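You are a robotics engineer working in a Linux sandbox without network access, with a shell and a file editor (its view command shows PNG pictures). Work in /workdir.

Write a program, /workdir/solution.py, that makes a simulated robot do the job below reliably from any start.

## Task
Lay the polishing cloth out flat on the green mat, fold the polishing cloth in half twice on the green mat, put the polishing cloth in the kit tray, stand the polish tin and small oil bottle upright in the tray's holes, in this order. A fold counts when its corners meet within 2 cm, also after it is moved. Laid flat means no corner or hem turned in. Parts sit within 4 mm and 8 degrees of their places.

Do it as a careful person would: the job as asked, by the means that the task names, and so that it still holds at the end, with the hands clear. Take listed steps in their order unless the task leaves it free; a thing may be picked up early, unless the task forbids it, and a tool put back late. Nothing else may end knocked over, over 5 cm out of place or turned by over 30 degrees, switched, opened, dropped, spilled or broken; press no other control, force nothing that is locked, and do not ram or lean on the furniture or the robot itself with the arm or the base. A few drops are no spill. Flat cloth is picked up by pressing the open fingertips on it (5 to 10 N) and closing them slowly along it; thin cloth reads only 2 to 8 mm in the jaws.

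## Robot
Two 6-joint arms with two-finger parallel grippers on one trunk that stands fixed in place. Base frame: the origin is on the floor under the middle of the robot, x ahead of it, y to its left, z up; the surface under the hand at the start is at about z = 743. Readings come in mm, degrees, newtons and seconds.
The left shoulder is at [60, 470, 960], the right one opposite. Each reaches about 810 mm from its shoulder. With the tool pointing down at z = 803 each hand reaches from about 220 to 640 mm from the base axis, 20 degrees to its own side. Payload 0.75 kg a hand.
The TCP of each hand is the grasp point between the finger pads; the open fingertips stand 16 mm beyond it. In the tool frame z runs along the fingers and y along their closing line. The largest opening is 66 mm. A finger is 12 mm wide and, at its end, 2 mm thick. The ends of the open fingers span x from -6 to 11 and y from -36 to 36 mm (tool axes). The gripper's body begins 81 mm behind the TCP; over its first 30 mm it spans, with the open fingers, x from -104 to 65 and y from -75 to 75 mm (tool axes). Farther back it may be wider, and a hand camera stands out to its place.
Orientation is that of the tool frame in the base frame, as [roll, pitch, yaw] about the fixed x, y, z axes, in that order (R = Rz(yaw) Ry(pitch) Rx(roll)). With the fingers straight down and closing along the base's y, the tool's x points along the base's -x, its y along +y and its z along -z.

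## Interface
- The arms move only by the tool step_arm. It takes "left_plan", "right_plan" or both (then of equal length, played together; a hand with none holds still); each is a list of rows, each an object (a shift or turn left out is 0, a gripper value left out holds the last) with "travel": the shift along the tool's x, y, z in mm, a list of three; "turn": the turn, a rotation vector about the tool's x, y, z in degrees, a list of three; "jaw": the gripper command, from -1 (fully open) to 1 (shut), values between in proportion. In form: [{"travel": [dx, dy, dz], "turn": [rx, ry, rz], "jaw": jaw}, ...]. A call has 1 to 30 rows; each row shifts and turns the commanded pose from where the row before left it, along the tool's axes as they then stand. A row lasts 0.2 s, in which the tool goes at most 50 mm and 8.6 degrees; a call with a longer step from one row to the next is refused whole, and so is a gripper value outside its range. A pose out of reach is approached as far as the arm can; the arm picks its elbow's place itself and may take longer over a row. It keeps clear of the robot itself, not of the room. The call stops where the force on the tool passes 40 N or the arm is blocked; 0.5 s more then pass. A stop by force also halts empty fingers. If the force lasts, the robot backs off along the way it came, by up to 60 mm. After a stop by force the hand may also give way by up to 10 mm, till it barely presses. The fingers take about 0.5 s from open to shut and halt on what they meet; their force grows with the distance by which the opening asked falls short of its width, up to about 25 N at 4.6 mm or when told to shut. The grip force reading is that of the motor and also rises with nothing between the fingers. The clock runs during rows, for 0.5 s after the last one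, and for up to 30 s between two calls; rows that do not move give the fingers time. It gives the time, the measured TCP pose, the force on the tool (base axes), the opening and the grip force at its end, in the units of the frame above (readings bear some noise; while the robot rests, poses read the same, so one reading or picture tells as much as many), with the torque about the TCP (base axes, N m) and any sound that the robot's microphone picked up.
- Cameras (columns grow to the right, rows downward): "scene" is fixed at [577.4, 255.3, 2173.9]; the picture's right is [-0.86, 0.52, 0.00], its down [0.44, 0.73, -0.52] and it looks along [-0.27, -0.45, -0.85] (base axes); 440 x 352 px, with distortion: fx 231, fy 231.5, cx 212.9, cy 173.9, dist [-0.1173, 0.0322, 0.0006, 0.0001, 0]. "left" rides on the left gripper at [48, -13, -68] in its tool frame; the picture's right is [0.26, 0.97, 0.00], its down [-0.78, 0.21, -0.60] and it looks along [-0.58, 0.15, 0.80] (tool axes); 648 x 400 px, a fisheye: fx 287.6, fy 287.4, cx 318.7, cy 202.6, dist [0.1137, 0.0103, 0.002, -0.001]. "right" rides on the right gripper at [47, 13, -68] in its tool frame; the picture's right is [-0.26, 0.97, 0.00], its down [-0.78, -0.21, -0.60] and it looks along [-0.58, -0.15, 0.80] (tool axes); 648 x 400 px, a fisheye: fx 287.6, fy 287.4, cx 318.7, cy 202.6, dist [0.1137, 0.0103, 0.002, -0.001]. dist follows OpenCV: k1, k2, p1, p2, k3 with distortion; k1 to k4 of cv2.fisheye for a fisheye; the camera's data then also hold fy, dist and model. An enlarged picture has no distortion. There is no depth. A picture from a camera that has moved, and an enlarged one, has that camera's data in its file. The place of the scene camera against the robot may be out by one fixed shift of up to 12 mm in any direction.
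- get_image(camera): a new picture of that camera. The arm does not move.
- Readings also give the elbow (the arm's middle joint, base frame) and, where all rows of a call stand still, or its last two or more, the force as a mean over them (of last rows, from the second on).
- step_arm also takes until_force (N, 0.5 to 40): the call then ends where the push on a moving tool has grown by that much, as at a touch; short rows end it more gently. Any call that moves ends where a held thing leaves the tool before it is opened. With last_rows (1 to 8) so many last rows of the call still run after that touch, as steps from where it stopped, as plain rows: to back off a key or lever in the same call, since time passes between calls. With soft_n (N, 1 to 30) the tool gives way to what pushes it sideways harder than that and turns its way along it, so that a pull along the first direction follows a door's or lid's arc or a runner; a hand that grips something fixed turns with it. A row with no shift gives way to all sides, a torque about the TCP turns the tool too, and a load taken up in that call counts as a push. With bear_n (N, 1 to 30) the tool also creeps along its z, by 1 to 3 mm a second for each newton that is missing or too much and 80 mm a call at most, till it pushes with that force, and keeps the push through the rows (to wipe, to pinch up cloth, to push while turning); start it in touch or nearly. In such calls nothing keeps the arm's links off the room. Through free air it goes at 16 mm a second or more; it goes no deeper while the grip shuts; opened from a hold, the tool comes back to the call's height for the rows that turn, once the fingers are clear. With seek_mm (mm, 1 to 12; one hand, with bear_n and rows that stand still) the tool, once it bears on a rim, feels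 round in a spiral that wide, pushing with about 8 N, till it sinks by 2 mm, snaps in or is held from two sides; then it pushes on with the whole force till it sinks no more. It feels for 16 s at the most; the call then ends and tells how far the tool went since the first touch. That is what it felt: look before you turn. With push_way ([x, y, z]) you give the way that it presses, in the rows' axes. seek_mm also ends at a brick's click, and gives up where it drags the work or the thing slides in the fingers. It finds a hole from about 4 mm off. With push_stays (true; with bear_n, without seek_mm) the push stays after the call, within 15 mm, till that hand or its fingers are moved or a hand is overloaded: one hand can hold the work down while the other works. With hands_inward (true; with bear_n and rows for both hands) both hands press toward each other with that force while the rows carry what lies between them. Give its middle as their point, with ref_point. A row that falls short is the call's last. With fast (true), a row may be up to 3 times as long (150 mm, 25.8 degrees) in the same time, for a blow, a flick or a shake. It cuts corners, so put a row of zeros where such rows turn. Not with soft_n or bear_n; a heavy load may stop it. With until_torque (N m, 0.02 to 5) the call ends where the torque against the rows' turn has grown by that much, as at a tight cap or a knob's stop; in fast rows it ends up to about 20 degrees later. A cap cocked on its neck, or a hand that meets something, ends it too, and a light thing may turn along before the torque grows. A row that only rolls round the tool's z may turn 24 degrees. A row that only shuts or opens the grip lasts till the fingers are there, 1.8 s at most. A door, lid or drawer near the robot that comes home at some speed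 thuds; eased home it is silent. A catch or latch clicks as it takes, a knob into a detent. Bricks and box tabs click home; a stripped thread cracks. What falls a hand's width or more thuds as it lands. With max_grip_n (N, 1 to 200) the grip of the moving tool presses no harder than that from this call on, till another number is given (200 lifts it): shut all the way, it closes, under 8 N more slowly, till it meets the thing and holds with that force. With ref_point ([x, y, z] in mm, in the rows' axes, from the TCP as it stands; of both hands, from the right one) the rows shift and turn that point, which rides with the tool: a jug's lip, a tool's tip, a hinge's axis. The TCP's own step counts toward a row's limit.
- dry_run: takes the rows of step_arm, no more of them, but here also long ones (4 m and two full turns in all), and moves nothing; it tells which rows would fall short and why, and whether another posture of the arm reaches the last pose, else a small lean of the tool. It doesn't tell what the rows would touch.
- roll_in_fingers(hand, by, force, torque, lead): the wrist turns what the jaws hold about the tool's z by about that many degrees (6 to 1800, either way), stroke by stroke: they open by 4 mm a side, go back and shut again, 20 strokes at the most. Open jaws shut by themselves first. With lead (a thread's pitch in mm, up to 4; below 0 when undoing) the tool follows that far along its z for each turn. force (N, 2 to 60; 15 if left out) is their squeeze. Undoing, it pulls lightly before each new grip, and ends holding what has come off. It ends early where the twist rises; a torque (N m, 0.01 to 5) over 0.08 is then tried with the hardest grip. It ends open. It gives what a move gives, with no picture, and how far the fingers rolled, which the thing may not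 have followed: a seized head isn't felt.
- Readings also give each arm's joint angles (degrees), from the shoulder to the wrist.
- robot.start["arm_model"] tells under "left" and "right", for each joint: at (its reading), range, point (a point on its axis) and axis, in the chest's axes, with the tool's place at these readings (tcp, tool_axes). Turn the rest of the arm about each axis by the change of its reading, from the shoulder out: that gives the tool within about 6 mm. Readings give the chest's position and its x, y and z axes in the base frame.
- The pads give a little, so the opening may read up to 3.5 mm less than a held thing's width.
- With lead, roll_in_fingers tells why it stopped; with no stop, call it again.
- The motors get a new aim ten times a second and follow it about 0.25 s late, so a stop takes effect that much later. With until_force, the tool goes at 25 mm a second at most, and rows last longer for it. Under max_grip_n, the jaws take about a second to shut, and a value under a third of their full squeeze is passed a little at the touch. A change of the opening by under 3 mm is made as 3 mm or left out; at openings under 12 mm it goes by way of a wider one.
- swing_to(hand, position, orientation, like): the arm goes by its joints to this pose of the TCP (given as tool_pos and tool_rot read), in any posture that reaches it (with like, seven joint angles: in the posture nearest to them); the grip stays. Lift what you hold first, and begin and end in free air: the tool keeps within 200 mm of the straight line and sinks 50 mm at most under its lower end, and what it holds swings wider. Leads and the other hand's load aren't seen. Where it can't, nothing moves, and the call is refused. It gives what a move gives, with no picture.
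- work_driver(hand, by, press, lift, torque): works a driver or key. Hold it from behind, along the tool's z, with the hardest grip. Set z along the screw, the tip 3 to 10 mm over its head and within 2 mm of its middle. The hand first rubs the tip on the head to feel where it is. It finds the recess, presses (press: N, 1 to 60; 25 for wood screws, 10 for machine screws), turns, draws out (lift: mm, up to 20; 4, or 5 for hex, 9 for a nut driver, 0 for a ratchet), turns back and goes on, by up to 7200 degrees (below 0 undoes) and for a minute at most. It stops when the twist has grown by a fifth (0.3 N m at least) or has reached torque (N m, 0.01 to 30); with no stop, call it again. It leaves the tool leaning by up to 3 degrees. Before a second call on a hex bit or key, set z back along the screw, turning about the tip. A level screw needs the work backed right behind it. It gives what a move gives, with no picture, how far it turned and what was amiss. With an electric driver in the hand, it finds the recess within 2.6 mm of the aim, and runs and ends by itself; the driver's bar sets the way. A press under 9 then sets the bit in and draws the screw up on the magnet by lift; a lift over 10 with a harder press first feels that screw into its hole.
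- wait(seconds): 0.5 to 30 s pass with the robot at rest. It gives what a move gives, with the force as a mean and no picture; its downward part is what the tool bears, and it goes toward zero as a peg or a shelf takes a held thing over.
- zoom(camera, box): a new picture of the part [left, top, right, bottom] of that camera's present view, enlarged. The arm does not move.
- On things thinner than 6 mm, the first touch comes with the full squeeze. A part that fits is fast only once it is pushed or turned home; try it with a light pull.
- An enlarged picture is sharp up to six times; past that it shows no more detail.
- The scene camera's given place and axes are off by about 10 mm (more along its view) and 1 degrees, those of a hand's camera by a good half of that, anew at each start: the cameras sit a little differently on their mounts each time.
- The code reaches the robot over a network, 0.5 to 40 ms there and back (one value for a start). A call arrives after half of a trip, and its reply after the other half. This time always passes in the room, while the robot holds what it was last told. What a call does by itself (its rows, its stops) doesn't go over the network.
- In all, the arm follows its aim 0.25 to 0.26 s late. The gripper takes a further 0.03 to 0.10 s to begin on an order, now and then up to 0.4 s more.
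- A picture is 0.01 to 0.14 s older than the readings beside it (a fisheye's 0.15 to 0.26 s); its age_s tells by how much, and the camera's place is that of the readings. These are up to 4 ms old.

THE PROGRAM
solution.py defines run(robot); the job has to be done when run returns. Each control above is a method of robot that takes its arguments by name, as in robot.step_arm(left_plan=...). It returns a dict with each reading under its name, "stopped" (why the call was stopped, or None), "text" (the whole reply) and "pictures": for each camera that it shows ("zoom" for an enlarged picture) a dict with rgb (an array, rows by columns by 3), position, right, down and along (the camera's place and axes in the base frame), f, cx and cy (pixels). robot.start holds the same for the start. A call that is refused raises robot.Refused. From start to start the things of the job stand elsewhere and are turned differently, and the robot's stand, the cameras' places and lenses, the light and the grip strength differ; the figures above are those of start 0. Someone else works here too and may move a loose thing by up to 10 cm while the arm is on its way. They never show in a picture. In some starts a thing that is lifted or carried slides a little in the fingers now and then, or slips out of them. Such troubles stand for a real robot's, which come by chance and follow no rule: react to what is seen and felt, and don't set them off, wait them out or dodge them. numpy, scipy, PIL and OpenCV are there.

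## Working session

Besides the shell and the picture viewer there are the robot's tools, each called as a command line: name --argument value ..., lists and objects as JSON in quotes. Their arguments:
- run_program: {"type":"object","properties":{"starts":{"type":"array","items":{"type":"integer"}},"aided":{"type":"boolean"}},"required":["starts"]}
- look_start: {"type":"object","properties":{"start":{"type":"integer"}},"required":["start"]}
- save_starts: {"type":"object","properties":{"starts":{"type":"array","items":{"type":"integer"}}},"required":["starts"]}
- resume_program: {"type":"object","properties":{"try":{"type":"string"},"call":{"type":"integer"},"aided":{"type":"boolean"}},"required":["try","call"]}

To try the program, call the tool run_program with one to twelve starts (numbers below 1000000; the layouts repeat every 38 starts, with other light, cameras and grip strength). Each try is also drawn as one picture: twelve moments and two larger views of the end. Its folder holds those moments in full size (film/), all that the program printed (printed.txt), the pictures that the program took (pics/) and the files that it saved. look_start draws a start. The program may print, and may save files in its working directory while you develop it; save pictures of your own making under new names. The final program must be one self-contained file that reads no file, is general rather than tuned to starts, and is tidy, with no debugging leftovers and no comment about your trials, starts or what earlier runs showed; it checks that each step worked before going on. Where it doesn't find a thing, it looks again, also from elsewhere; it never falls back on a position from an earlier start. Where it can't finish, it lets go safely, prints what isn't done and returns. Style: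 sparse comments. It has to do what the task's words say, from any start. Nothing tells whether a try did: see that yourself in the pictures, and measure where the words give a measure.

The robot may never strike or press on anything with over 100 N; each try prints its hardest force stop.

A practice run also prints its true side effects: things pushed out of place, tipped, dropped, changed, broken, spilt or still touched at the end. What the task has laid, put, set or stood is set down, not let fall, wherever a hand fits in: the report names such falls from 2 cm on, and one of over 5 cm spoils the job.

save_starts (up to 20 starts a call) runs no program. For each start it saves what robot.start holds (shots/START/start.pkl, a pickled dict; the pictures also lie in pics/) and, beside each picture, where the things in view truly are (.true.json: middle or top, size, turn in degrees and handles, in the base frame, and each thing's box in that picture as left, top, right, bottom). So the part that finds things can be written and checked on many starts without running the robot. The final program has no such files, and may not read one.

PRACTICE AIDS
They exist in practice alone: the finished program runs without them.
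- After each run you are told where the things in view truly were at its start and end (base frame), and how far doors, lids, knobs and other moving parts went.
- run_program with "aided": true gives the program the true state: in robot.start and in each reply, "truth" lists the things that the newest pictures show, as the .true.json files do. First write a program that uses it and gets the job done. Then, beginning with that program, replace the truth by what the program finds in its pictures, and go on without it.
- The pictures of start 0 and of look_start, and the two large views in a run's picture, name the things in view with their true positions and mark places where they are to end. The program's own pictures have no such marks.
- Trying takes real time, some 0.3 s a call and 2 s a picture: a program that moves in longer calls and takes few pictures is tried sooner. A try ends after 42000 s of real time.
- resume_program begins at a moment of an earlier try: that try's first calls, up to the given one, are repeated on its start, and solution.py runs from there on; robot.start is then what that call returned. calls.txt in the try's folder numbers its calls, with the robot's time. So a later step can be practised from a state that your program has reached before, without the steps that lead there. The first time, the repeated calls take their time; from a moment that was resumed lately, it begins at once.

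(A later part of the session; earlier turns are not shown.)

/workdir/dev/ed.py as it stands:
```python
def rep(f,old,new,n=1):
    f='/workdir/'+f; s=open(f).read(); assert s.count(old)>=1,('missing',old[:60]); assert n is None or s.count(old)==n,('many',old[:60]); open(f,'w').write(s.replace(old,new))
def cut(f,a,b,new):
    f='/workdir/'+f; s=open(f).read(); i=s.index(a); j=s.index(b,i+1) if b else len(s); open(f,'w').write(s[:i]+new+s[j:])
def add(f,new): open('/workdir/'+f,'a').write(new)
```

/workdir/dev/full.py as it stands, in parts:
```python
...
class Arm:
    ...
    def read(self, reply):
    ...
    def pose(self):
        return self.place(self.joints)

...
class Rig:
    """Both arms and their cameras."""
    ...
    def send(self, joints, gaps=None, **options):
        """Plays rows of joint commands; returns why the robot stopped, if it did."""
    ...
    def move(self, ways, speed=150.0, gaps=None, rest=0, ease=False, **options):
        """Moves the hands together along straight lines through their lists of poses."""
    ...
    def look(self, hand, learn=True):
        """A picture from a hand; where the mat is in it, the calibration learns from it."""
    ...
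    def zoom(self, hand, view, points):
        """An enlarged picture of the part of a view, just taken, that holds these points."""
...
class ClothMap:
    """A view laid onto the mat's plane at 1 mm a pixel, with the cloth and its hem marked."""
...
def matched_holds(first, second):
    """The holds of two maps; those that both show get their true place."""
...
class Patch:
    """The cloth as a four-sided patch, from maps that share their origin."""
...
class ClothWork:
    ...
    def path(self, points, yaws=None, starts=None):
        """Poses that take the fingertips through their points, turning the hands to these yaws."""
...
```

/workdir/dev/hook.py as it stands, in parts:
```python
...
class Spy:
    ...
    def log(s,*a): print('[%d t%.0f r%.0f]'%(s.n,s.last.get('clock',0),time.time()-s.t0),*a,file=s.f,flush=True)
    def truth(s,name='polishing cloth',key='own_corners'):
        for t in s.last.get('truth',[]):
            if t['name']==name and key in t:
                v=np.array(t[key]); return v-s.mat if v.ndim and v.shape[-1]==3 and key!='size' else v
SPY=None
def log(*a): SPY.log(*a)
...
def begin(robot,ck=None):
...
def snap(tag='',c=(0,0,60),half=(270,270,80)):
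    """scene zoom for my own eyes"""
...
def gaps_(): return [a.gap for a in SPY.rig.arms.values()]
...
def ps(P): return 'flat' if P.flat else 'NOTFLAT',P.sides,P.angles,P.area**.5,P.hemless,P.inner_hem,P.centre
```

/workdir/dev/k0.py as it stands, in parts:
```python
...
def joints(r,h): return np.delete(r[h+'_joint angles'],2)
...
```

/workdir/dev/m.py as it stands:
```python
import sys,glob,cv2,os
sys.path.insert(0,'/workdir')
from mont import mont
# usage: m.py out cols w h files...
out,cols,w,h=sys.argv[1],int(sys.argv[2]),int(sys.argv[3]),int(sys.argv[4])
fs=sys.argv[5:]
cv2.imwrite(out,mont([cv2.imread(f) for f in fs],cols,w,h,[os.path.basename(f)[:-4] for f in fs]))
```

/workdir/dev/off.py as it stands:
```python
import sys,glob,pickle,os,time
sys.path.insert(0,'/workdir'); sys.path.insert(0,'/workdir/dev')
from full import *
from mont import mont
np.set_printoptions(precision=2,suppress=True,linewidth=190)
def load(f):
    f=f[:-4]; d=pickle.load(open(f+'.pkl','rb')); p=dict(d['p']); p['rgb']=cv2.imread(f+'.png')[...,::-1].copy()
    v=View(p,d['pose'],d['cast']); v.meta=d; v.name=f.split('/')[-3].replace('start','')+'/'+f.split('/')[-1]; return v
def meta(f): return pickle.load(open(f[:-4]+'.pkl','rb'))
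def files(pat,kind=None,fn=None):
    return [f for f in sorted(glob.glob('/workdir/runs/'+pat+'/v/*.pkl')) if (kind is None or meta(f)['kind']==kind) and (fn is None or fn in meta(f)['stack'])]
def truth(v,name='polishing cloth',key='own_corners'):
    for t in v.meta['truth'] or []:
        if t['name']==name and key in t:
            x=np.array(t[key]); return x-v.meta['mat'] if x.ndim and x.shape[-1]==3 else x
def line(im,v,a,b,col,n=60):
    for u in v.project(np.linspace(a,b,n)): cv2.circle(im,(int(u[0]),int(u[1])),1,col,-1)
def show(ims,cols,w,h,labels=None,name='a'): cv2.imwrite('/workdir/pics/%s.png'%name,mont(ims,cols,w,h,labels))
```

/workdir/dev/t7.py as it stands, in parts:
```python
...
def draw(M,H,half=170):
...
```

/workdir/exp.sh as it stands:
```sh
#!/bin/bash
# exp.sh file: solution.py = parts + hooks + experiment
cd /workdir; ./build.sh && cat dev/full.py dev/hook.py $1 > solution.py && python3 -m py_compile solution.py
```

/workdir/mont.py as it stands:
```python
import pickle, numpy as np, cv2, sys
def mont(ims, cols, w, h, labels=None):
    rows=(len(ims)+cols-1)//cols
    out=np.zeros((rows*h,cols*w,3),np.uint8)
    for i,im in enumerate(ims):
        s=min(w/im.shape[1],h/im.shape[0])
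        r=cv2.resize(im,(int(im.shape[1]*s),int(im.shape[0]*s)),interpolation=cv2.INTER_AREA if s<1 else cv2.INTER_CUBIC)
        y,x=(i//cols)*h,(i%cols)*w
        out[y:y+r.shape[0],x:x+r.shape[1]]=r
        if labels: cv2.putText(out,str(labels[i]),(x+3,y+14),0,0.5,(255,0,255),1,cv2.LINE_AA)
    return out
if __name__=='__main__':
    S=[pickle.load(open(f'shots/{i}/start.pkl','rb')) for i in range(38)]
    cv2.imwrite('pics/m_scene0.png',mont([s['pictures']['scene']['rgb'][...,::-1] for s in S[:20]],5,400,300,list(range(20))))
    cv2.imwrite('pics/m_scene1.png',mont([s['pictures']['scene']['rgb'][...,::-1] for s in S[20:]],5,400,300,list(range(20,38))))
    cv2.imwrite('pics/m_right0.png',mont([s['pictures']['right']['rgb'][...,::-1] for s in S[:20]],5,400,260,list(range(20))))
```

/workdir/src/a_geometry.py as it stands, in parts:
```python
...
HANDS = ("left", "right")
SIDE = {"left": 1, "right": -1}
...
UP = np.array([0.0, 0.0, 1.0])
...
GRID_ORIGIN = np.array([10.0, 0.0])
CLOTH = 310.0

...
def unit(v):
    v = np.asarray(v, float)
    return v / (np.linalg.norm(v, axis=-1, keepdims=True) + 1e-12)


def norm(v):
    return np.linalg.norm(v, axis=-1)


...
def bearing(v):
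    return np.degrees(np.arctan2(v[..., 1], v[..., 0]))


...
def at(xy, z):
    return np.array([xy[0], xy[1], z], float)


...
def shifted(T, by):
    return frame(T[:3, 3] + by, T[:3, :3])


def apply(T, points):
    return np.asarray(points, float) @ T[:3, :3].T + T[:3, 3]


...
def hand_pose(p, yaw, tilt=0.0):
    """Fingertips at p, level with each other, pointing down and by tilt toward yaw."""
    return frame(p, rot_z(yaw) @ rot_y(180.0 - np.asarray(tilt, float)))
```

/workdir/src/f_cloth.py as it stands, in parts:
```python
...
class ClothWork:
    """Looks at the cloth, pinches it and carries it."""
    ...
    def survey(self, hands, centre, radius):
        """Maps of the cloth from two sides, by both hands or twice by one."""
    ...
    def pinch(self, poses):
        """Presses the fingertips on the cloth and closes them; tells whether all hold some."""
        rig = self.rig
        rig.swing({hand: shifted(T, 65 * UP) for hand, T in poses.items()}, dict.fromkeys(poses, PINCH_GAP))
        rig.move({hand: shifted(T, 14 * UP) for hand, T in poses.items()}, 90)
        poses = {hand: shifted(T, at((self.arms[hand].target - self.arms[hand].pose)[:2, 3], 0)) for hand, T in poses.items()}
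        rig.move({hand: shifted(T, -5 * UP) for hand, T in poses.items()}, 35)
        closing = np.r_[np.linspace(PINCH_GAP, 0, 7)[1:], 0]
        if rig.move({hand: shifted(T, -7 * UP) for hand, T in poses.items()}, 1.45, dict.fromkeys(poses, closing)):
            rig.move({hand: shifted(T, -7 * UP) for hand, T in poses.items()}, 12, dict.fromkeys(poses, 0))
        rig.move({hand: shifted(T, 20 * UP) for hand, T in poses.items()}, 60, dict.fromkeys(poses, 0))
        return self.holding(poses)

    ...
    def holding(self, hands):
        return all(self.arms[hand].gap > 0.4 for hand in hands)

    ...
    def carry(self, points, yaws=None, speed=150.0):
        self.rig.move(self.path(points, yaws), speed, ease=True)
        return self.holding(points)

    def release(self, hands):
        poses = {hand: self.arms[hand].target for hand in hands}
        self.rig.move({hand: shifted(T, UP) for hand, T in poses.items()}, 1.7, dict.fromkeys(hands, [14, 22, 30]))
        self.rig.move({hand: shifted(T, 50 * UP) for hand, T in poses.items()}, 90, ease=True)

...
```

```bash
cd /workdir; cat > dev/t11.py <<'E'
from t7 import *
ims=[];L=[]
for d in sorted(glob.glob('/workdir/runs/%s_*'%sys.argv[1]),key=lambda d:d.split('start')[1].zfill(5)):
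    V=[load(f) for f in files(d.split('/')[-1],'zoom')[-2:]]; M=[ClothMap(v,np.zeros(2)) for v in V]; H=matched_holds(*M)
    ims.append(draw(M[0],H,270)); L.append(d.split('start')[1])
n=int(np.ceil(len(ims)**.5)); show(ims,n,1400//n,1400//n,L)
E
cd dev; python3 t11.py 009; cd ..; for s in 0 1 5; do echo == $s; grep -v -e CHECK -e stand runs/009_start$s/log.txt | cut -c1-190; done
```

```text
== 0
[28 t34 r27] before [ 0.  -0.3  0.2 -0.6  0.   0.7]
[29 t35 r27] after [ 0.1 -0.3 -0.1 -0.3 -0.   0.7] clock: 35.4
left_tool_pos: [343.8, 380.9, 1008.7]
left_tool_rot: [-178.1, -0.7, 162.4]
left_wrist_fo
[41 t51 r50] pinch (True, [66.0, 2.2], [('right', [109, -95, 2], 33, 18)])
[41 t51 r50] take ('right', '[117 -85   4] in-127 tip1 c0.94 p0.91 s1')
[57 t86 r144] pinch (True, [2.4, 2.2], [('left', [-44, 71, 0], -46, 0)])
[57 t86 r144] take ('left', '[-50  78   2] in-49 tip0 c0.00 p1.00 s1')
[60 t94 r167] drape (True, 349, [2.4, 2.2])
[70 t107 r207] take (None, None)
[85 t139 r308] STOP stopped in row 3 (left hand): the held thing left the tool; the commanded pose is now the measured one
[87 t141 r316] pinch (True, [1.5, 2.2], [('left', [-174, -23, 0], -63, 0)])
[87 t141 r316] take ('left', '[-182  -11   11] in-55 tip1 c0.84 p0.92 s1')
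[87 t141 r316] True
[91 t156 r365] drape (True, 292, [1.3, 2.2])
[92 t156 r365] snap laid [[114, 157, 3], [93, -167, 1], [-194, -118, 17], [-192, 165, 24]] 0.85 gaps [1.3, 2.2]
[103 t166 r382] NOTFLAT [312.9 322.6 314.8 319.5] [ 43.5 102.3  95.4  83.5] 321.2864765283469 33 0 [-51.6   3.4]
[104 t166 r382] snap end [[114, 157, 3], [95, -167, 1], [-220, -149, 10], [-199, 167, 7]] 0.96 gaps [65.8, 66.0]
== 1
[28 t35 r27] before [-0.6 -0.8 -1.   1.   0.2 -0.4]
[29 t36 r27] after [-0.2 -0.8 -0.8  0.  -0.1 -0.3] clock: 36.1
left_tool_pos: [341.4, 377.3, 1004.7]
left_tool_rot: [-176.9, -1.9, 163.8]
left_wrist_fo
[39 t48 r39] STOP stopped in row 3 (left hand): the force on the tool passed its limit at 41 N (the readings are from after the stop); the commanded pose is now the measured one
[42 t61 r72] pinch (True, [1.4, 65.9], [('left', [-78, -26, 0], -57, 0)])
[42 t61 r72] take ('left', '[-84 -14   2] in-64 tip1 c0.90 p1.00 s1')
[53 t82 r124] take (None, None)
[69 t121 r248] pinch (True, [1.3, 2.2], [('right', [0, -110, 0], 52, 0)])
[69 t121 r248] take ('right', '[  -2 -118    2] in68 tip0 c0.00 p0.92 s1')
[72 t130 r281] drape (True, 328, [1.3, 2.2])
[81 t141 r317] look right learnt [-1.1 -0.4  3.9]
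[82 t141 r318] take (None, None)
[98 t179 r423] pinch (True, [1.3, 2.1], [('right', [81, -132, 0], 45, 0)])
[98 t179 r423] take ('right', '[  86 -134    2] in155 tip0 c0.00 p1.00 s1')
[101 t189 r450] drape (True, 354, [1.3, 2.1])
[116 t214 r514] pinch (True, [1.3, 1.9], [('right', [69, -52, 2], 50, 18)])
[116 t214 r514] take ('right', '[ 81 -52   4] in-178 tip1 c0.99 p1.00 s1')
[116 t214 r514] True
[119 t226 r546] drape (True, 292, [1.3, 1.9])
[120 t226 r546] snap laid [[-107, -199, 5], [158, -204, 1], [93, -78, 1], [-115, 89, 22]] 0.62 gaps [1.3, 1.9]
[131 t235 r568] NOTFLAT [289.7 187.9 322.5 264.1] [ 83.7 103.6 144.4  78.7] 272.53440149823285 375 1 [  5.8 -84.3]
[132 t235 r568] snap end [[-118, -197, 26], [158, -204, 1], [93, -78, 1], [-165, 57, 13]] 0.69 gaps [65.8, 65.9]
== 5
[28 t34 r27] before [-0.1 -0.1 -0.1 -0.7  0.3  0.6]
[29 t35 r27] after [-0.  -0.1 -0.3 -0.2  0.2  0.3] clock: 35.1
left_tool_pos: [342.8, 382.5, 1007.3]
left_tool_rot: [-180.0, -1.7, 162.0]
left_wrist_fo
[41 t49 r51] pinch (True, [65.9, 2.2], [('right', [-2, -48, 0], 43, 6)])
[41 t49 r51] take ('right', '[-13 -45   2] in-15 tip1 c0.80 p1.00 s1')
[57 t84 r142] pinch (True, [1.8, 2.2], [('left', [-1, 65, 0], -44, 6)])
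[57 t84 r142] take ('left', '[-8 71  2] in-41 tip0 c0.00 p0.90 s1')
[60 t93 r166] drape (True, 351, [1.8, 2.2])
[70 t106 r208] take (None, None)
[86 t148 r346] pinch (True, [1.5, 2.2], [('left', [-130, 66, 0], -53, 0)])
[86 t148 r346] take ('left', '[-134   74    2] in-66 tip0 c0.00 p0.62 s1')
[89 t157 r374] drape (True, 344, [1.5, 2.2])
[99 t170 r408] take (None, None)
[115 t208 r519] pinch (True, [1.5, 2.2], [('left', [-26, 68, 0], -45, 0)])
[115 t208 r519] take ('left', '[-30  76   2] in-61 tip0 c0.00 p1.00 s1')
[118 t217 r542] drape (True, 345, [1.5, 2.2])
[128 t230 r576] take (None, None)
[144 t264 r668] pinch (True, [1.8, 2.1], [('left', [-87, 74, 0], -49, 0)])
[144 t264 r668] take ('left', '[-85  78   2] in-126 tip0 c0.00 p1.00 s1')
[147 t274 r695] drape (True, 348, [1.7, 2.0])
[162 t296 r759] pinch (True, [2.0, 2.0], [('left', [-224, 69, 0], -64, 0)])
[162 t296 r759] take ('left', '[-234   69   17] in-2 tip1 c0.68 p0.79 s1')
[162 t296 r759] True
[165 t307 r789] drape (True, 292, [2.0, 2.0])
[166 t307 r789] snap laid [[72, -13, 16], [83, 175, 2], [-197, 167, 22], [-187, -135, 15]] 0.75 gaps [2.0, 2.0]
[177 t316 r807] NOTFLAT [303.4 250.2 310.9 309. ] [ 28.3 100.1 106.2  75.9] 291.65390448269335 339 1846 [-58.7  28.9]
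[178 t316 r807] snap end [[72, -13, 16], [82, 175, 2], [-223, 151, 15], [-192, -131, 8]] 0.79 gaps [65.7, 65.9]
```

View /workdir/pics/a.png

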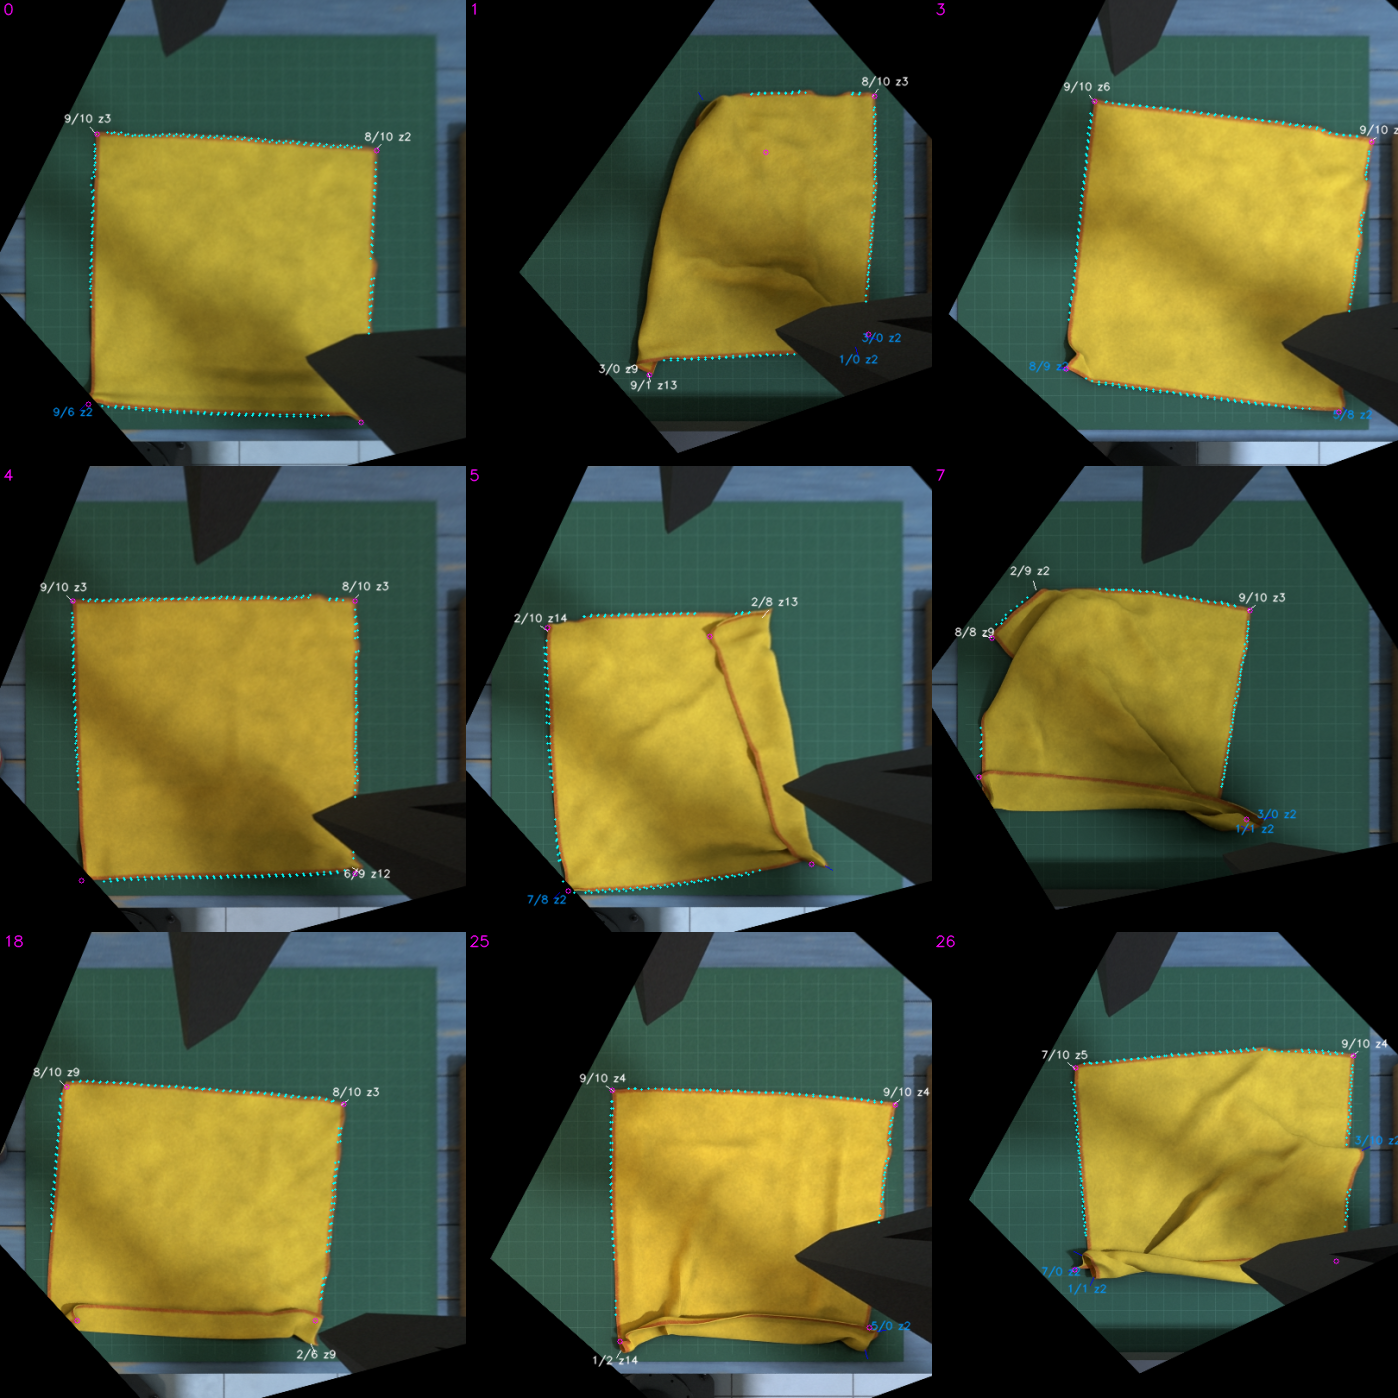

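```bash
cd /workdir/dev && cat > t12.py <<'E'
from t7 import *
import re
ims=[];L=[]
for d in sorted(glob.glob('/workdir/runs/%s_*'%sys.argv[1]),key=lambda d:d.split('start')[1].zfill(5)):
    F=files(d.split('/')[-1],'zoom'); ll=open(d+'/log.txt').read().split('\n')
    for j,l in enumerate(ll):
        m=re.match(r'\[(\d+) .*drape \(True, (\d+)',l)
        if m and int(m[2])>315:
            V=[load(f) for f in F if int(os.path.basename(f)[:4])>int(m[1])][:2]; M=[ClothMap(v,np.zeros(2)) for v in V]; H=matched_holds(*M)
            ims.append(draw(M[1],H,250)); L.append(d.split('start')[1]+' '+m[2]+' '+[x for x in ll[j:] if 'take' in x][0].split('take')[1][:22])
n=int(np.ceil(len(ims)**.5)); show(ims,n,1500//n,1500//n,L)
E
python3 t12.py 009; cd ..; python3 dev/m.py pics/b.png 3 440 300 runs/009_*/s/*laid.png; ls runs/009_*/s/*laid.png | tr '\n' ' '
```

```text
runs/009_start0/s/0092_laid.png runs/009_start1/s/0120_laid.png runs/009_start18/s/0128_laid.png runs/009_start25/s/0108_laid.png runs/009_start26/s/0079_laid.png runs/009_start3/s/0079_laid.png runs/009_start4/s/0091_laid.png runs/009_start5/s/0166_laid.png runs/009_start7/s/0120_laid.png 
```

View /workdir/pics/a.png

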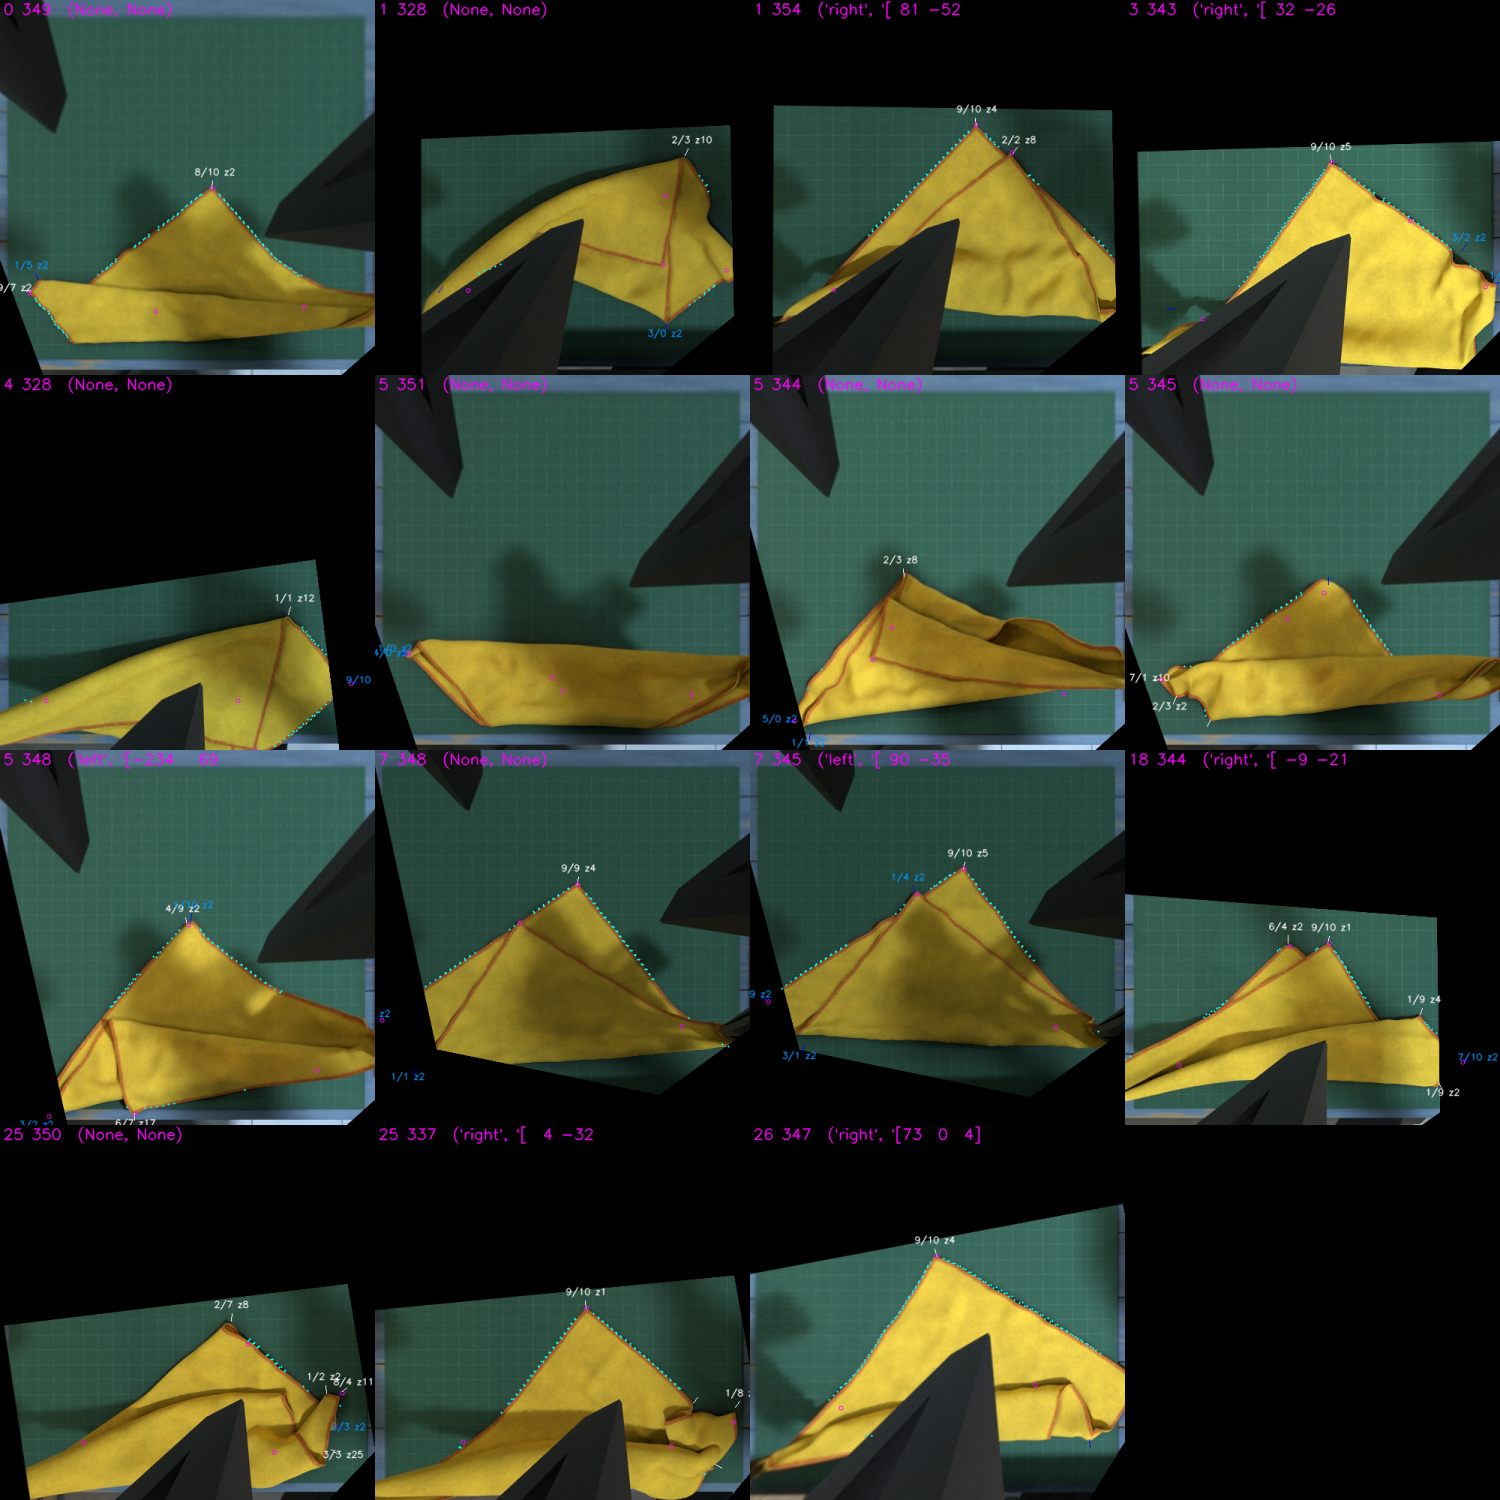

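View /workdir/pics/b.png

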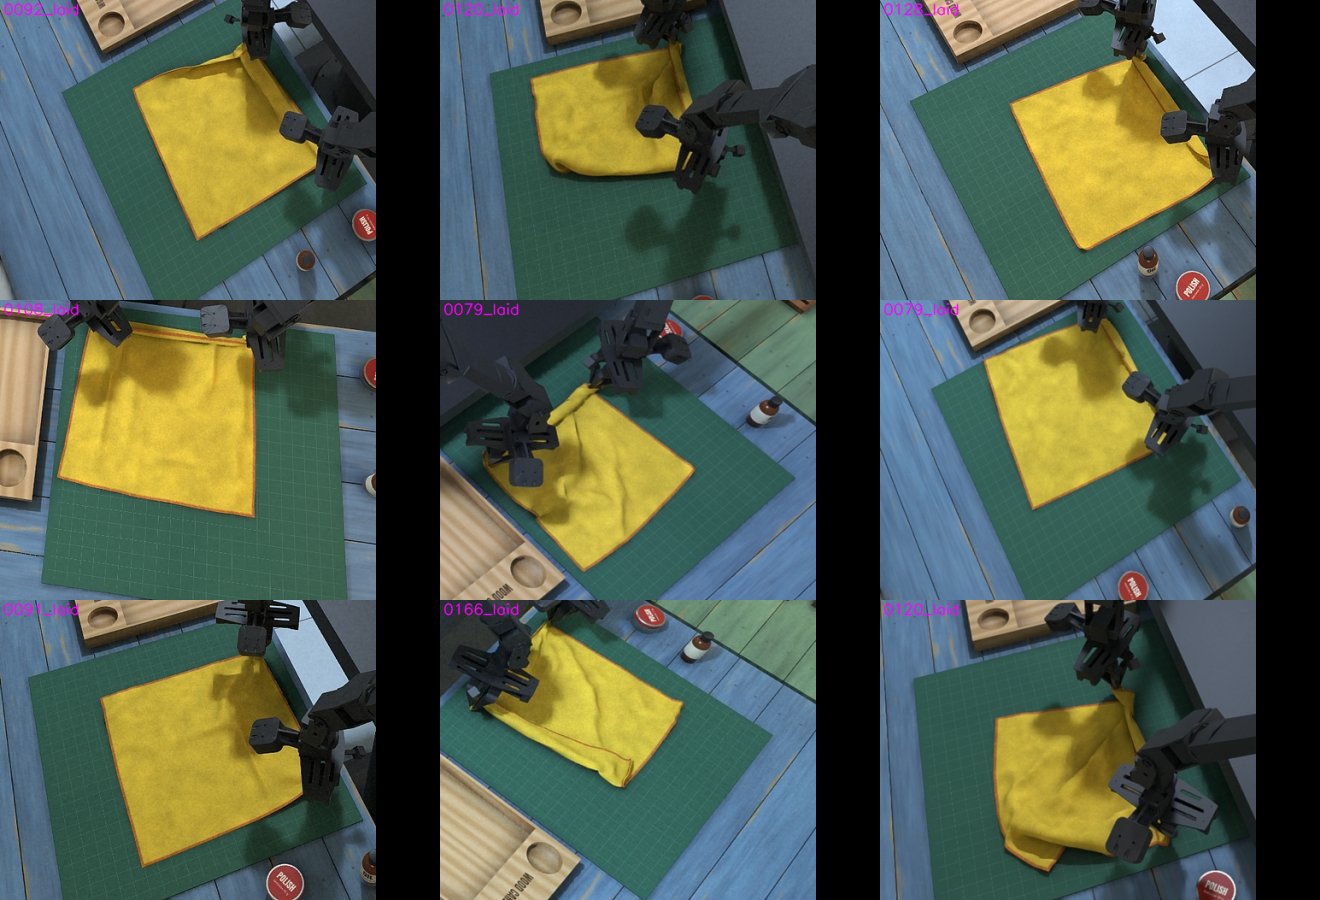

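```bash
cd /workdir && python3 - <<'E'
import sys,pickle; sys.path.insert(0,'dev')
from ed import *
rep('src/a_geometry.py','CLOTH = 310.0','CLOTH = 326.0')
rep('src/f_cloth.py','at((self.arms[hand].target - self.arms[hand].pose)[:2, 3], 0)','(self.arms[hand].target - self.arms[hand].pose)[:3, 3]')
add('dev/hook.py','''_send=Rig.send
def send_(self,joints,*a,**k):
    r=_send(self,joints,*a,**k)
    with open('send.pkl','ab') as f:
        for h in joints:
            m=self.arms[h]; pickle.dump(dict(n=SPY.n,h=h,cmd=m.command,q=m.joints,goal=m.goal,lead=m.lead,F=m.force,gap=m.gap,T=m.target,P=m.pose,stop=r,rows=np.array(joints[h]),by=[x.name for x in traceback.extract_stack()[-7:-1]]),f)
    return r
Rig.send=send_
''')
add('dev/off.py','''def sends(run):
    f=open('/workdir/runs/%s/send.pkl'%run,'rb'); o=[]
    while 1:
        try: o.append(pickle.load(f))
        except EOFError: return o
''')
E
cat > dev/e4.py <<'E'
@guarded
def run(robot):
    global PINCH_GAP
    rig=begin(robot,'009_start4/ck_103.pkl'); W=ClothWork(rig); A=rig.arms
    def near():
        S=W.survey(HANDS,np.array([-45,18.]),230); P=Patch(S); log(*ps(P))
        C=sorted(P.corners,key=lambda c:c[0])[:2]; C.sort(key=lambda c:-c[1])
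        return {h:(c,unit(P.centre-c)) for h,c in zip(HANDS,C)}
    def go(gap,depth,rel,tilt=0):
        global PINCH_GAP
        PINCH_GAP=gap; N=near()
        T={h:hand_pose(at(c+i*depth,7*np.sin(np.radians(tilt))),bearing(i)+SIDE[h]*rel,tilt) for h,(c,i) in N.items()}
        W.pinch(T); rig.move({h:shifted(t,at(N[h][1]*8,45)) for h,t in T.items()},80)
        for h in HANDS:
            v=rig.look(h,False); rig.zoom(h,v,apply(A[h].pose,np.array(list(itertools.product((-25,25),(-25,25),(-20,10))))))
        snap(); C=SPY.truth()
        log('RES',gap,depth,rel,tilt,gaps_(),[apply(np.linalg.inv(A[h].pose),C[np.argmin(norm(C-A[h].pose[:3,3]))]) for h in HANDS])
        return T
    for a in [(34,8,0),(34,14,88),(24,5,0),(24,8,88),(24,7,45),(18,5,88),(18,4,45),(30,2,0),(24,3,88),(24,12,0)]:
        T=go(*a); rig.move({h:shifted(t,5*UP) for h,t in T.items()},80); W.release(HANDS)
    T=go(26,7,20)
    mid=np.array([60,18,345.]); W.carry({h:[mid+[0,SIDE[h]*135,0]] for h in HANDS})
    for s in range(278,350,8):
        rig.move({h:shifted(A[h].target,[0,SIDE[h]*4,0]) for h in HANDS})
        log('span',s,norm((A['left'].pose-A['right'].pose)[:3,3]),A['left'].force,A['right'].force,gaps_()); snap('st%d'%s,(60,0,200),(200,270,200))
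        if not W.holding(HANDS): break
E
./exp.sh dev/e4.py; tail -2 runs/009_start4/calls.txt; ls runs/009_start4/*.pkl
```

```text
102 165.2 s zoom
103 165.4 s zoom
runs/009_start4/ck_103.pkl
runs/009_start4/ck_87.pkl
```

resume_program --try "009_start4" --call 103 --aided true

```text
start 4: the program ran to its end; ended at 327 s after 135 calls; force stops 0; side effects: care cloth is still touched; picture: runs/010_start4/film.png
truly, at the start (base frame, mm): polishing cloth middle [576.0, -12.0, 758.0], its own corners [[541.0, 92.0, 748.0], [565.0, -12.0, 744.0], [678.0, -125.0, 745.0], [504.0, 33.0, 744.0]], 26% lying open; green mat top [493.0, -19.0, 743.0], turned -90.0 degrees; kit tray top [414.0, -404.0, 745.0], turned -90.0 degrees; polish tin middle [419.0, 273.0, 754.0], turned 114.0 degrees; small oil bottle middle [293.0, 301.0, 777.0], turned 128.0 degrees; kit tray middle [453.0, -404.0, 755.0], turned -90.0 degrees
truly, at the end (base frame, mm): polishing cloth middle [405.0, 12.0, 744.0], its own corners [[551.0, 190.0, 744.0], [580.0, -133.0, 744.0], [260.0, -159.0, 745.0], [236.0, 152.0, 757.0]], 99% lying open; green mat top [493.0, -19.0, 743.0], turned -90.0 degrees; kit tray top [414.0, -404.0, 745.0], turned -90.0 degrees; polish tin middle [419.0, 273.0, 754.0], turned 114.0 degrees; small oil bottle middle [293.0, 301.0, 777.0], turned 128.0 degrees; kit tray middle [453.0, -404.0, 755.0], turned -90.0 degrees
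EXC Failure('a move was out of reach or in the way of something')
```

```bash
cd /workdir; grep -v -e snap -e pinch runs/010_start4/log.txt | cut -c1-150 | head -40; head -3 runs/010_start4/calls.txt; cat > dev/t13.py <<'E'
from off import *
F=[f for f in files(sys.argv[1],'zoom') if meta(f)['stack'][-1]==sys.argv[2]]
show([load(f).rgb[...,::-1] for f in F],6,260,260,[f[-14:-4] for f in F])
E
cd dev; python3 t13.py 010_start4 go
```

```text
[109 t167 r3] flat [315.  325.1 321.8 313.1] [94.6 99.7 95.9 95.9] 324.4410578209854 5 0 [-46.   19.6]
[113 t175 r9] STOP stopped in row 5 (right hand): the held thing left the tool; the commanded pose is now the measured one
[122 t180 r22] RES 34 8 0 0 [0.0, 1.9] [array([-0.2,  1.1, -8.7]), array([ 4.1,  0.2, -1.6])]
[131 t187 r32] NOTFLAT [311.1 325.4 320.1 308.2] [85.4 98.5 95.3 96.9] 322.4686031228467 4 0 [-51.3  18.6]
[143 t206 r71] RES 34 14 88 0 [2.2, 3.9] [array([0.7, 4.4, 5. ]), array([-3.1, -1.6, -4.7])]
[152 t215 r84] NOTFLAT [306.4 325.4 315.9 301.6] [112.7  99.9  95.4 128.3] 323.90430685620714 0 0 [-57.9  18.8]
[164 t235 r126] RES 24 5 0 0 [0.7, 8.8] [array([ 7.9,  1.2, -9.4]), array([-1. , -3.3, -2.1])]
[173 t243 r136] NOTFLAT [310.3 325.3 311.9 312.3] [112.1  97.7  97.6 131.4] 326.3357167090357 9 0 [-60.8  22. ]
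[185 t261 r171] RES 24 8 88 0 [2.2, 2.4] [array([  8.3,  -0.3, -16.9]), array([ 0.4, -1.1, -0.2])]
[194 t271 r182] NOTFLAT [311.6 324.  312.9 311.9] [106.6  99.3  95.4 122.2] 325.50268816094285 0 0 [-72.5  24.1]
[206 t287 r214] RES 24 7 45 0 [1.6, 1.9] [array([  6.3,   0.7, -16.2]), array([  9.7,  -0.8, -10.8])]
[215 t295 r224] flat [316.1 324.3 326.7 317.9] [ 83.  100.4  95.5 104.1] 326.8562375112337 0 0 [-78.4  21.7]
[227 t313 r258] RES 18 5 88 0 [1.6, 0.0] [array([ -4.7,  -0.2, -15.2]), array([ 9.7, -8.9, 37.8])]
[236 t322 r270] NOTFLAT [318.6 323.8 319.2 322. ] [103.5  98.6  96.2  78.9] 327.009174183233 17 0 [-86.5  34.3]
[238 t327 r272] Traceback (most recent call last):
  File "solution.py", line 1155, in run
    try: f(robot)
         ~^^^^^^^
  File "solution.py", line 1197, in run
    T=go(*a); rig.move({h:shifted(t,5*UP) for h,t in T.items()},80); W.release(HANDS)
  File "solution.py", line 1190, in go
    ~~~~~~~^^^
  File "solution.py", line 1162, in g
    r=f(self,*a,**k); log(name,fmt(self,r,*a) if fmt else r); return r
    rig.move({hand: shifted(T, -5 * UP) for hand, T in poses.items()}, 35)
    ~~~~~~~~^^^^^^^^^^^^^^^^^^^^^^^^^^^^^^^^^^^^^^^^^^^^^^^^^^^^^^^^^^^^^^
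  File "solution.py", line 566, in move
    raise Failure("a move was out of reach or in the way of something")
devmod.Failure: a move was out of reach or in the way of something

1 2.9 s step_arm
2 3.9 s wait
3 3.9 s get_image
```

View /workdir/pics/a.png

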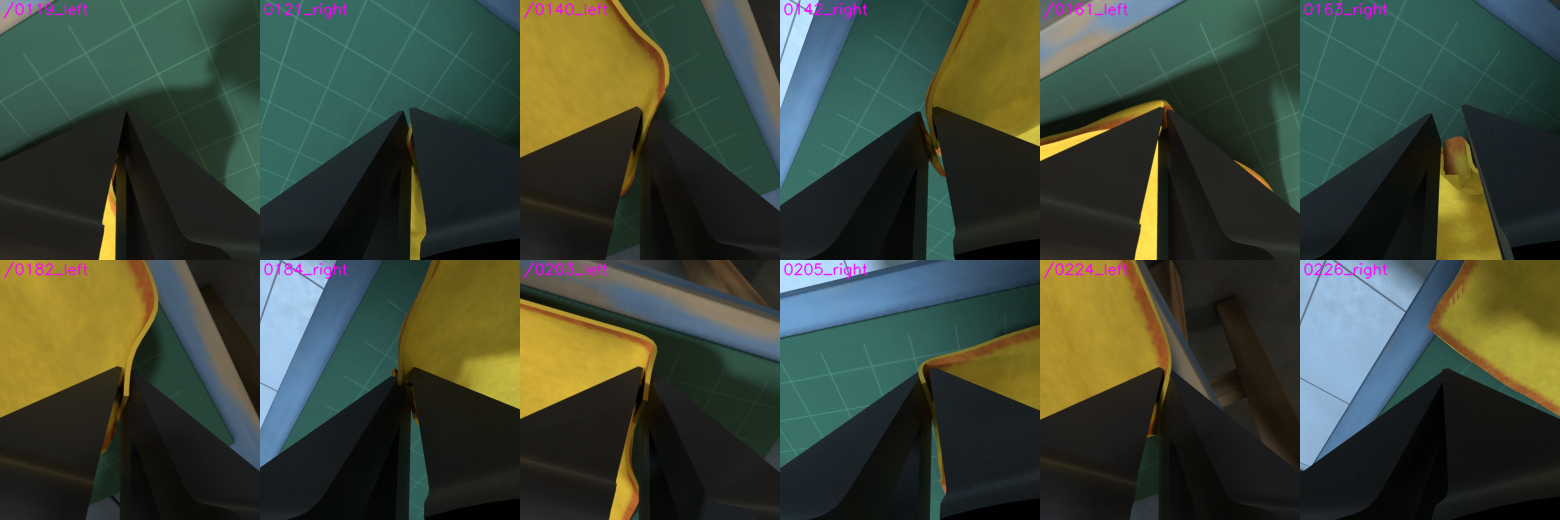

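```bash
cd /workdir && sed -n 112,124p runs/010_start4/calls.txt | tr '\n' ';'; python3 - <<'E'
import sys,pickle; sys.path.insert(0,'dev')
from ed import *
cut('dev/e4.py','    for a in [(34','    T=go(26','')
rep('dev/e4.py','go(26,7,20)','go(26,8,30)')
E
./exp.sh dev/e4.py; cat > dev/t14.py <<'E'
from off import *
S=sends(sys.argv[1])
for s in S[:int(sys.argv[2])]:
    if s['h']=='left': print(s['n'],s['by'][-3:],'miss',s['goal']-s['q'],'lead',s['lead'],(s['T']-s['P'])[:3,3],'z%.1f'%s['P'][2,3],s['F'][2])
E
cd dev; python3 t14.py 010_start4 44
```

```text
112 172.6 s step_arm;113 174.6 s step_arm;114 176.7 s step_arm;115 177.8 s step_arm;116 178.9 s step_arm;117 179.9 s wait;118 179.9 s get_image;119 179.9 s zoom;120 179.9 s get_image;121 180.0 s zoom;122 180.0 s zoom;123 181.2 s step_arm;124 182.3 s step_arm;104 ['survey', 'swing', 'follow'] miss [-0.56 -1.86 -0.38  0.12 -0.11 -0.18] lead [ 0.25 -0.5  -0.45  0.22  0.3  -0.24] [ 2.04  3.55 16.35] z305.0 -3.5
110 ['pinch', 'swing', 'follow'] miss [-0.35 -1.75  0.07  0.18  0.04 -0.17] lead [ 0.25  0.5   0.45 -0.16 -0.3   0.35] [ 4.03 -2.24 11.82] z53.2 1.5
111 ['pinch', 'move', 'follow'] miss [-0.39 -1.49 -0.34  0.15  0.15 -0.46] lead [ 0.25  0.5   0.45 -0.16 -0.3   0.35] [ 6.32 -4.64 11.43] z2.6 2.7
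112 ['pinch', 'move', 'follow'] miss [-0.72 -0.75 -0.59 -0.   -1.04 -0.03] lead [-0.05  0.5  -0.45 -0.16 -0.3  -0.07] [10.83 -6.04  7.21] z-0.8 19.3
113 ['pinch', 'move', 'follow'] miss [0. 0. 0. 0. 0. 0.] lead [0. 0. 0. 0. 0. 0.] [0. 0. 0.] z-0.8 3.0
114 ['pinch', 'move', 'follow'] miss [-0.05 -0.49  0.02 -0.17  0.3   0.41] lead [-0.25 -0.44 -0.   -0.24 -0.3  -0.1 ] [0.99 0.01 3.42] z1.0 -3.8
115 ['pinch', 'move', 'follow'] miss [ 0.04 -0.38 -0.18  0.1   0.28  0.31] lead [-0.25 -0.5  -0.25 -0.24  0.3  -0.1 ] [ 0.46 -1.55  3.35] z28.1 -4.4
116 ['go', 'move', 'follow'] miss [ 0.17 -0.47 -0.09  0.29 -0.   -0.11] lead [-0.1  -0.5  -0.4  -0.24  0.3   0.03] [-0.32 -2.9   3.66] z41.3 -4.3
123 ['run', 'move', 'follow'] miss [ 0.3  -0.02  0.04  0.11  0.09  0.2 ] lead [ 0.04  0.5   0.45 -0.24 -0.3   0.16] [-2.25 -0.95 -0.02] z5.0 2.5
124 ['release', 'move', 'follow'] miss [ 0.31 -0.25 -0.14  0.04  0.31  0.06] lead [ 0.04  0.18  0.44 -0.24 -0.11  0.16] [-1.31 -2.02  2.21] z3.8 -0.5
125 ['release', 'move', 'follow'] miss [ 0.36 -0.34 -0.18  0.08  0.08  0.07] lead [ 0.04 -0.5  -0.41 -0.24  0.3   0.16] [-0.97 -3.2   3.05] z52.0 -3.8
126 ['survey', 'swing', 'follow'] miss [ 0.12  0.26 -0.96 -0.31  0.3  -0.11] lead [-0.25 -0.5  -0.45  0.16  0.3  -0.35] [ 1.8  -1.75  3.53] z317.7 -3.8
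132 ['pinch', 'swing', 'follow'] miss [ 0.14  0.11 -0.26  0.01  0.5  -0.07] lead [ 0.25  0.5   0.45 -0.17 -0.3   0.35] [-0.99 -0.35  0.31] z64.7 2.1
133 ['pinch', 'move', 'follow'] miss [ 0.05  0.09 -0.13  0.03  0.24 -0.06] lead [ 0.25  0.5   0.45 -0.17 -0.3   0.35] [-0.51 -0.08 -0.16] z14.2 3.3
134 ['pinch', 'move', 'follow'] miss [ 0.02  0.74 -0.03  0.07 -0.12 -0.13] lead [ 0.25  0.5   0.45 -0.17 -0.3   0.35] [-1.55  1.54 -5.12] z-0.0 13.3
135 ['pinch', 'move', 'follow'] miss [ 0.01  0.95  0.13  0.18  0.2  -0.22] lead [ 0.25  0.5   0.43 -0.17 -0.3   0.35] [-3.64  4.12 -7.24] z0.1 15.8
136 ['pinch', 'move', 'follow'] miss [-0.34 -0.2   0.07  0.06  0.25 -0.21] lead [ 0.25 -0.5   0.21 -0.17  0.3   0.35] [1.39 1.93 1.2 ] z18.6 -3.9
137 ['go', 'move', 'follow'] miss [-0.3  -0.31 -0.02  0.03 -0.03 -0.39] lead [-0.03 -0.5  -0.45 -0.17  0.3  -0.04] [2.41 0.26 2.32] z42.7 -5.1
144 ['run', 'move', 'follow'] miss [-0.21 -0.    0.12 -0.26  0.7   0.05] lead [ 0.09  0.5   0.45 -0.17 -0.3   0.13] [-0.4   4.14 -0.44] z5.4 1.1
145 ['release', 'move', 'follow'] miss [-0.27 -0.28 -0.14  0.05  0.39  0.18] lead [ 0.09  0.19  0.44 -0.17 -0.11  0.13] [1.78 0.56 2.45] z3.6 0.1
146 ['release', 'move', 'follow'] miss [-0.23 -0.33 -0.01  0.21 -0.15  0.13] lead [ 0.09 -0.5  -0.41 -0.17  0.3   0.13] [ 1.79 -0.7   2.4 ] z52.6 -3.6
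147 ['survey', 'swing', 'follow'] miss [ 0.01 -0.   -0.72 -0.08  0.16  0.06] lead [-0.25 -0.5  -0.45  0.17  0.3  -0.35] [ 1.32 -1.23  4.18] z316.9 -3.8
```

resume_program --try "009_start4" --call 103 --aided true

```text
start 4: the program ran to its end; ended at 194 s after 37 calls; force stops 0; side effects: care cloth is still touched; picture: runs/011_start4/film.png
truly, at the start (base frame, mm): polishing cloth middle [576.0, -12.0, 758.0], its own corners [[541.0, 92.0, 748.0], [565.0, -12.0, 744.0], [678.0, -125.0, 745.0], [504.0, 33.0, 744.0]], 26% lying open; green mat top [493.0, -19.0, 743.0], turned -90.0 degrees; kit tray top [414.0, -404.0, 745.0], turned -90.0 degrees; polish tin middle [419.0, 273.0, 754.0], turned 114.0 degrees; small oil bottle middle [293.0, 301.0, 777.0], turned 128.0 degrees; kit tray middle [453.0, -404.0, 755.0], turned -90.0 degrees
truly, at the end (base frame, mm): polishing cloth middle [558.0, -32.0, 937.0], its own corners [[527.0, 100.0, 751.0], [568.0, -207.0, 815.0], [536.0, -163.0, 1092.0], [537.0, 149.0, 1063.0]], 10% lying open; green mat top [493.0, -19.0, 743.0], turned -90.0 degrees; kit tray top [414.0, -404.0, 745.0], turned -90.0 degrees; polish tin middle [419.0, 273.0, 754.0], turned 114.0 degrees; small oil bottle middle [293.0, 301.0, 777.0], turned 128.0 degrees; kit tray middle [453.0, -404.0, 755.0], turned -90.0 degrees
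```

```bash
cd /workdir && grep -e span -e STOP -e RES runs/011_start4/log.txt | cut -c1-150; python3 dev/m.py pics/a.png 5 330 290 runs/011_start4/s/*st*.png
```

```text
[121 t183 r48] RES 26 8 30 0 [1.4, 1.8] [array([ 6.5,  1.1, -2.6]), array([  3.2,  -0.4, -15.1])]
[123 t188 r65] span 278 271.7855252614955 [13.2 -8.6  5.4] [11.8  8.9  5.5] [1.4, 1.8]
[125 t189 r67] span 286 278.7952010299229 [12.9 -9.   5. ] [11.8  7.4  5.8] [1.4, 1.8]
[127 t190 r70] span 294 286.6544598189045 [12.6 -9.1  6.1] [10.8  8.5  4.8] [1.4, 1.8]
[129 t190 r73] span 302 293.90514561988215 [12.5 -8.6  4.9] [11.3  7.1  4.4] [1.4, 1.8]
[131 t191 r75] span 310 298.88444359049976 [13.1 -8.5  4.8] [10.3  8.2  3.9] [1.4, 1.8]
[133 t192 r78] span 318 301.24665265744034 [12.7 -9.3  5.3] [10.1  8.6  4.3] [1.4, 1.8]
[135 t193 r80] span 326 302.72699448025804 [12.1 -9.9  5. ] [10.7 10.2  4.4] [1.4, 1.8]
[137 t193 r82] span 334 304.1225431582202 [ 11.9 -10.4   3.7] [11.2 10.3  3.2] [1.4, 1.8]
[139 t194 r85] span 342 305.3292966358093 [ 12.7 -11.    4.8] [ 9.8 11.7  4. ] [1.4, 1.8]
```

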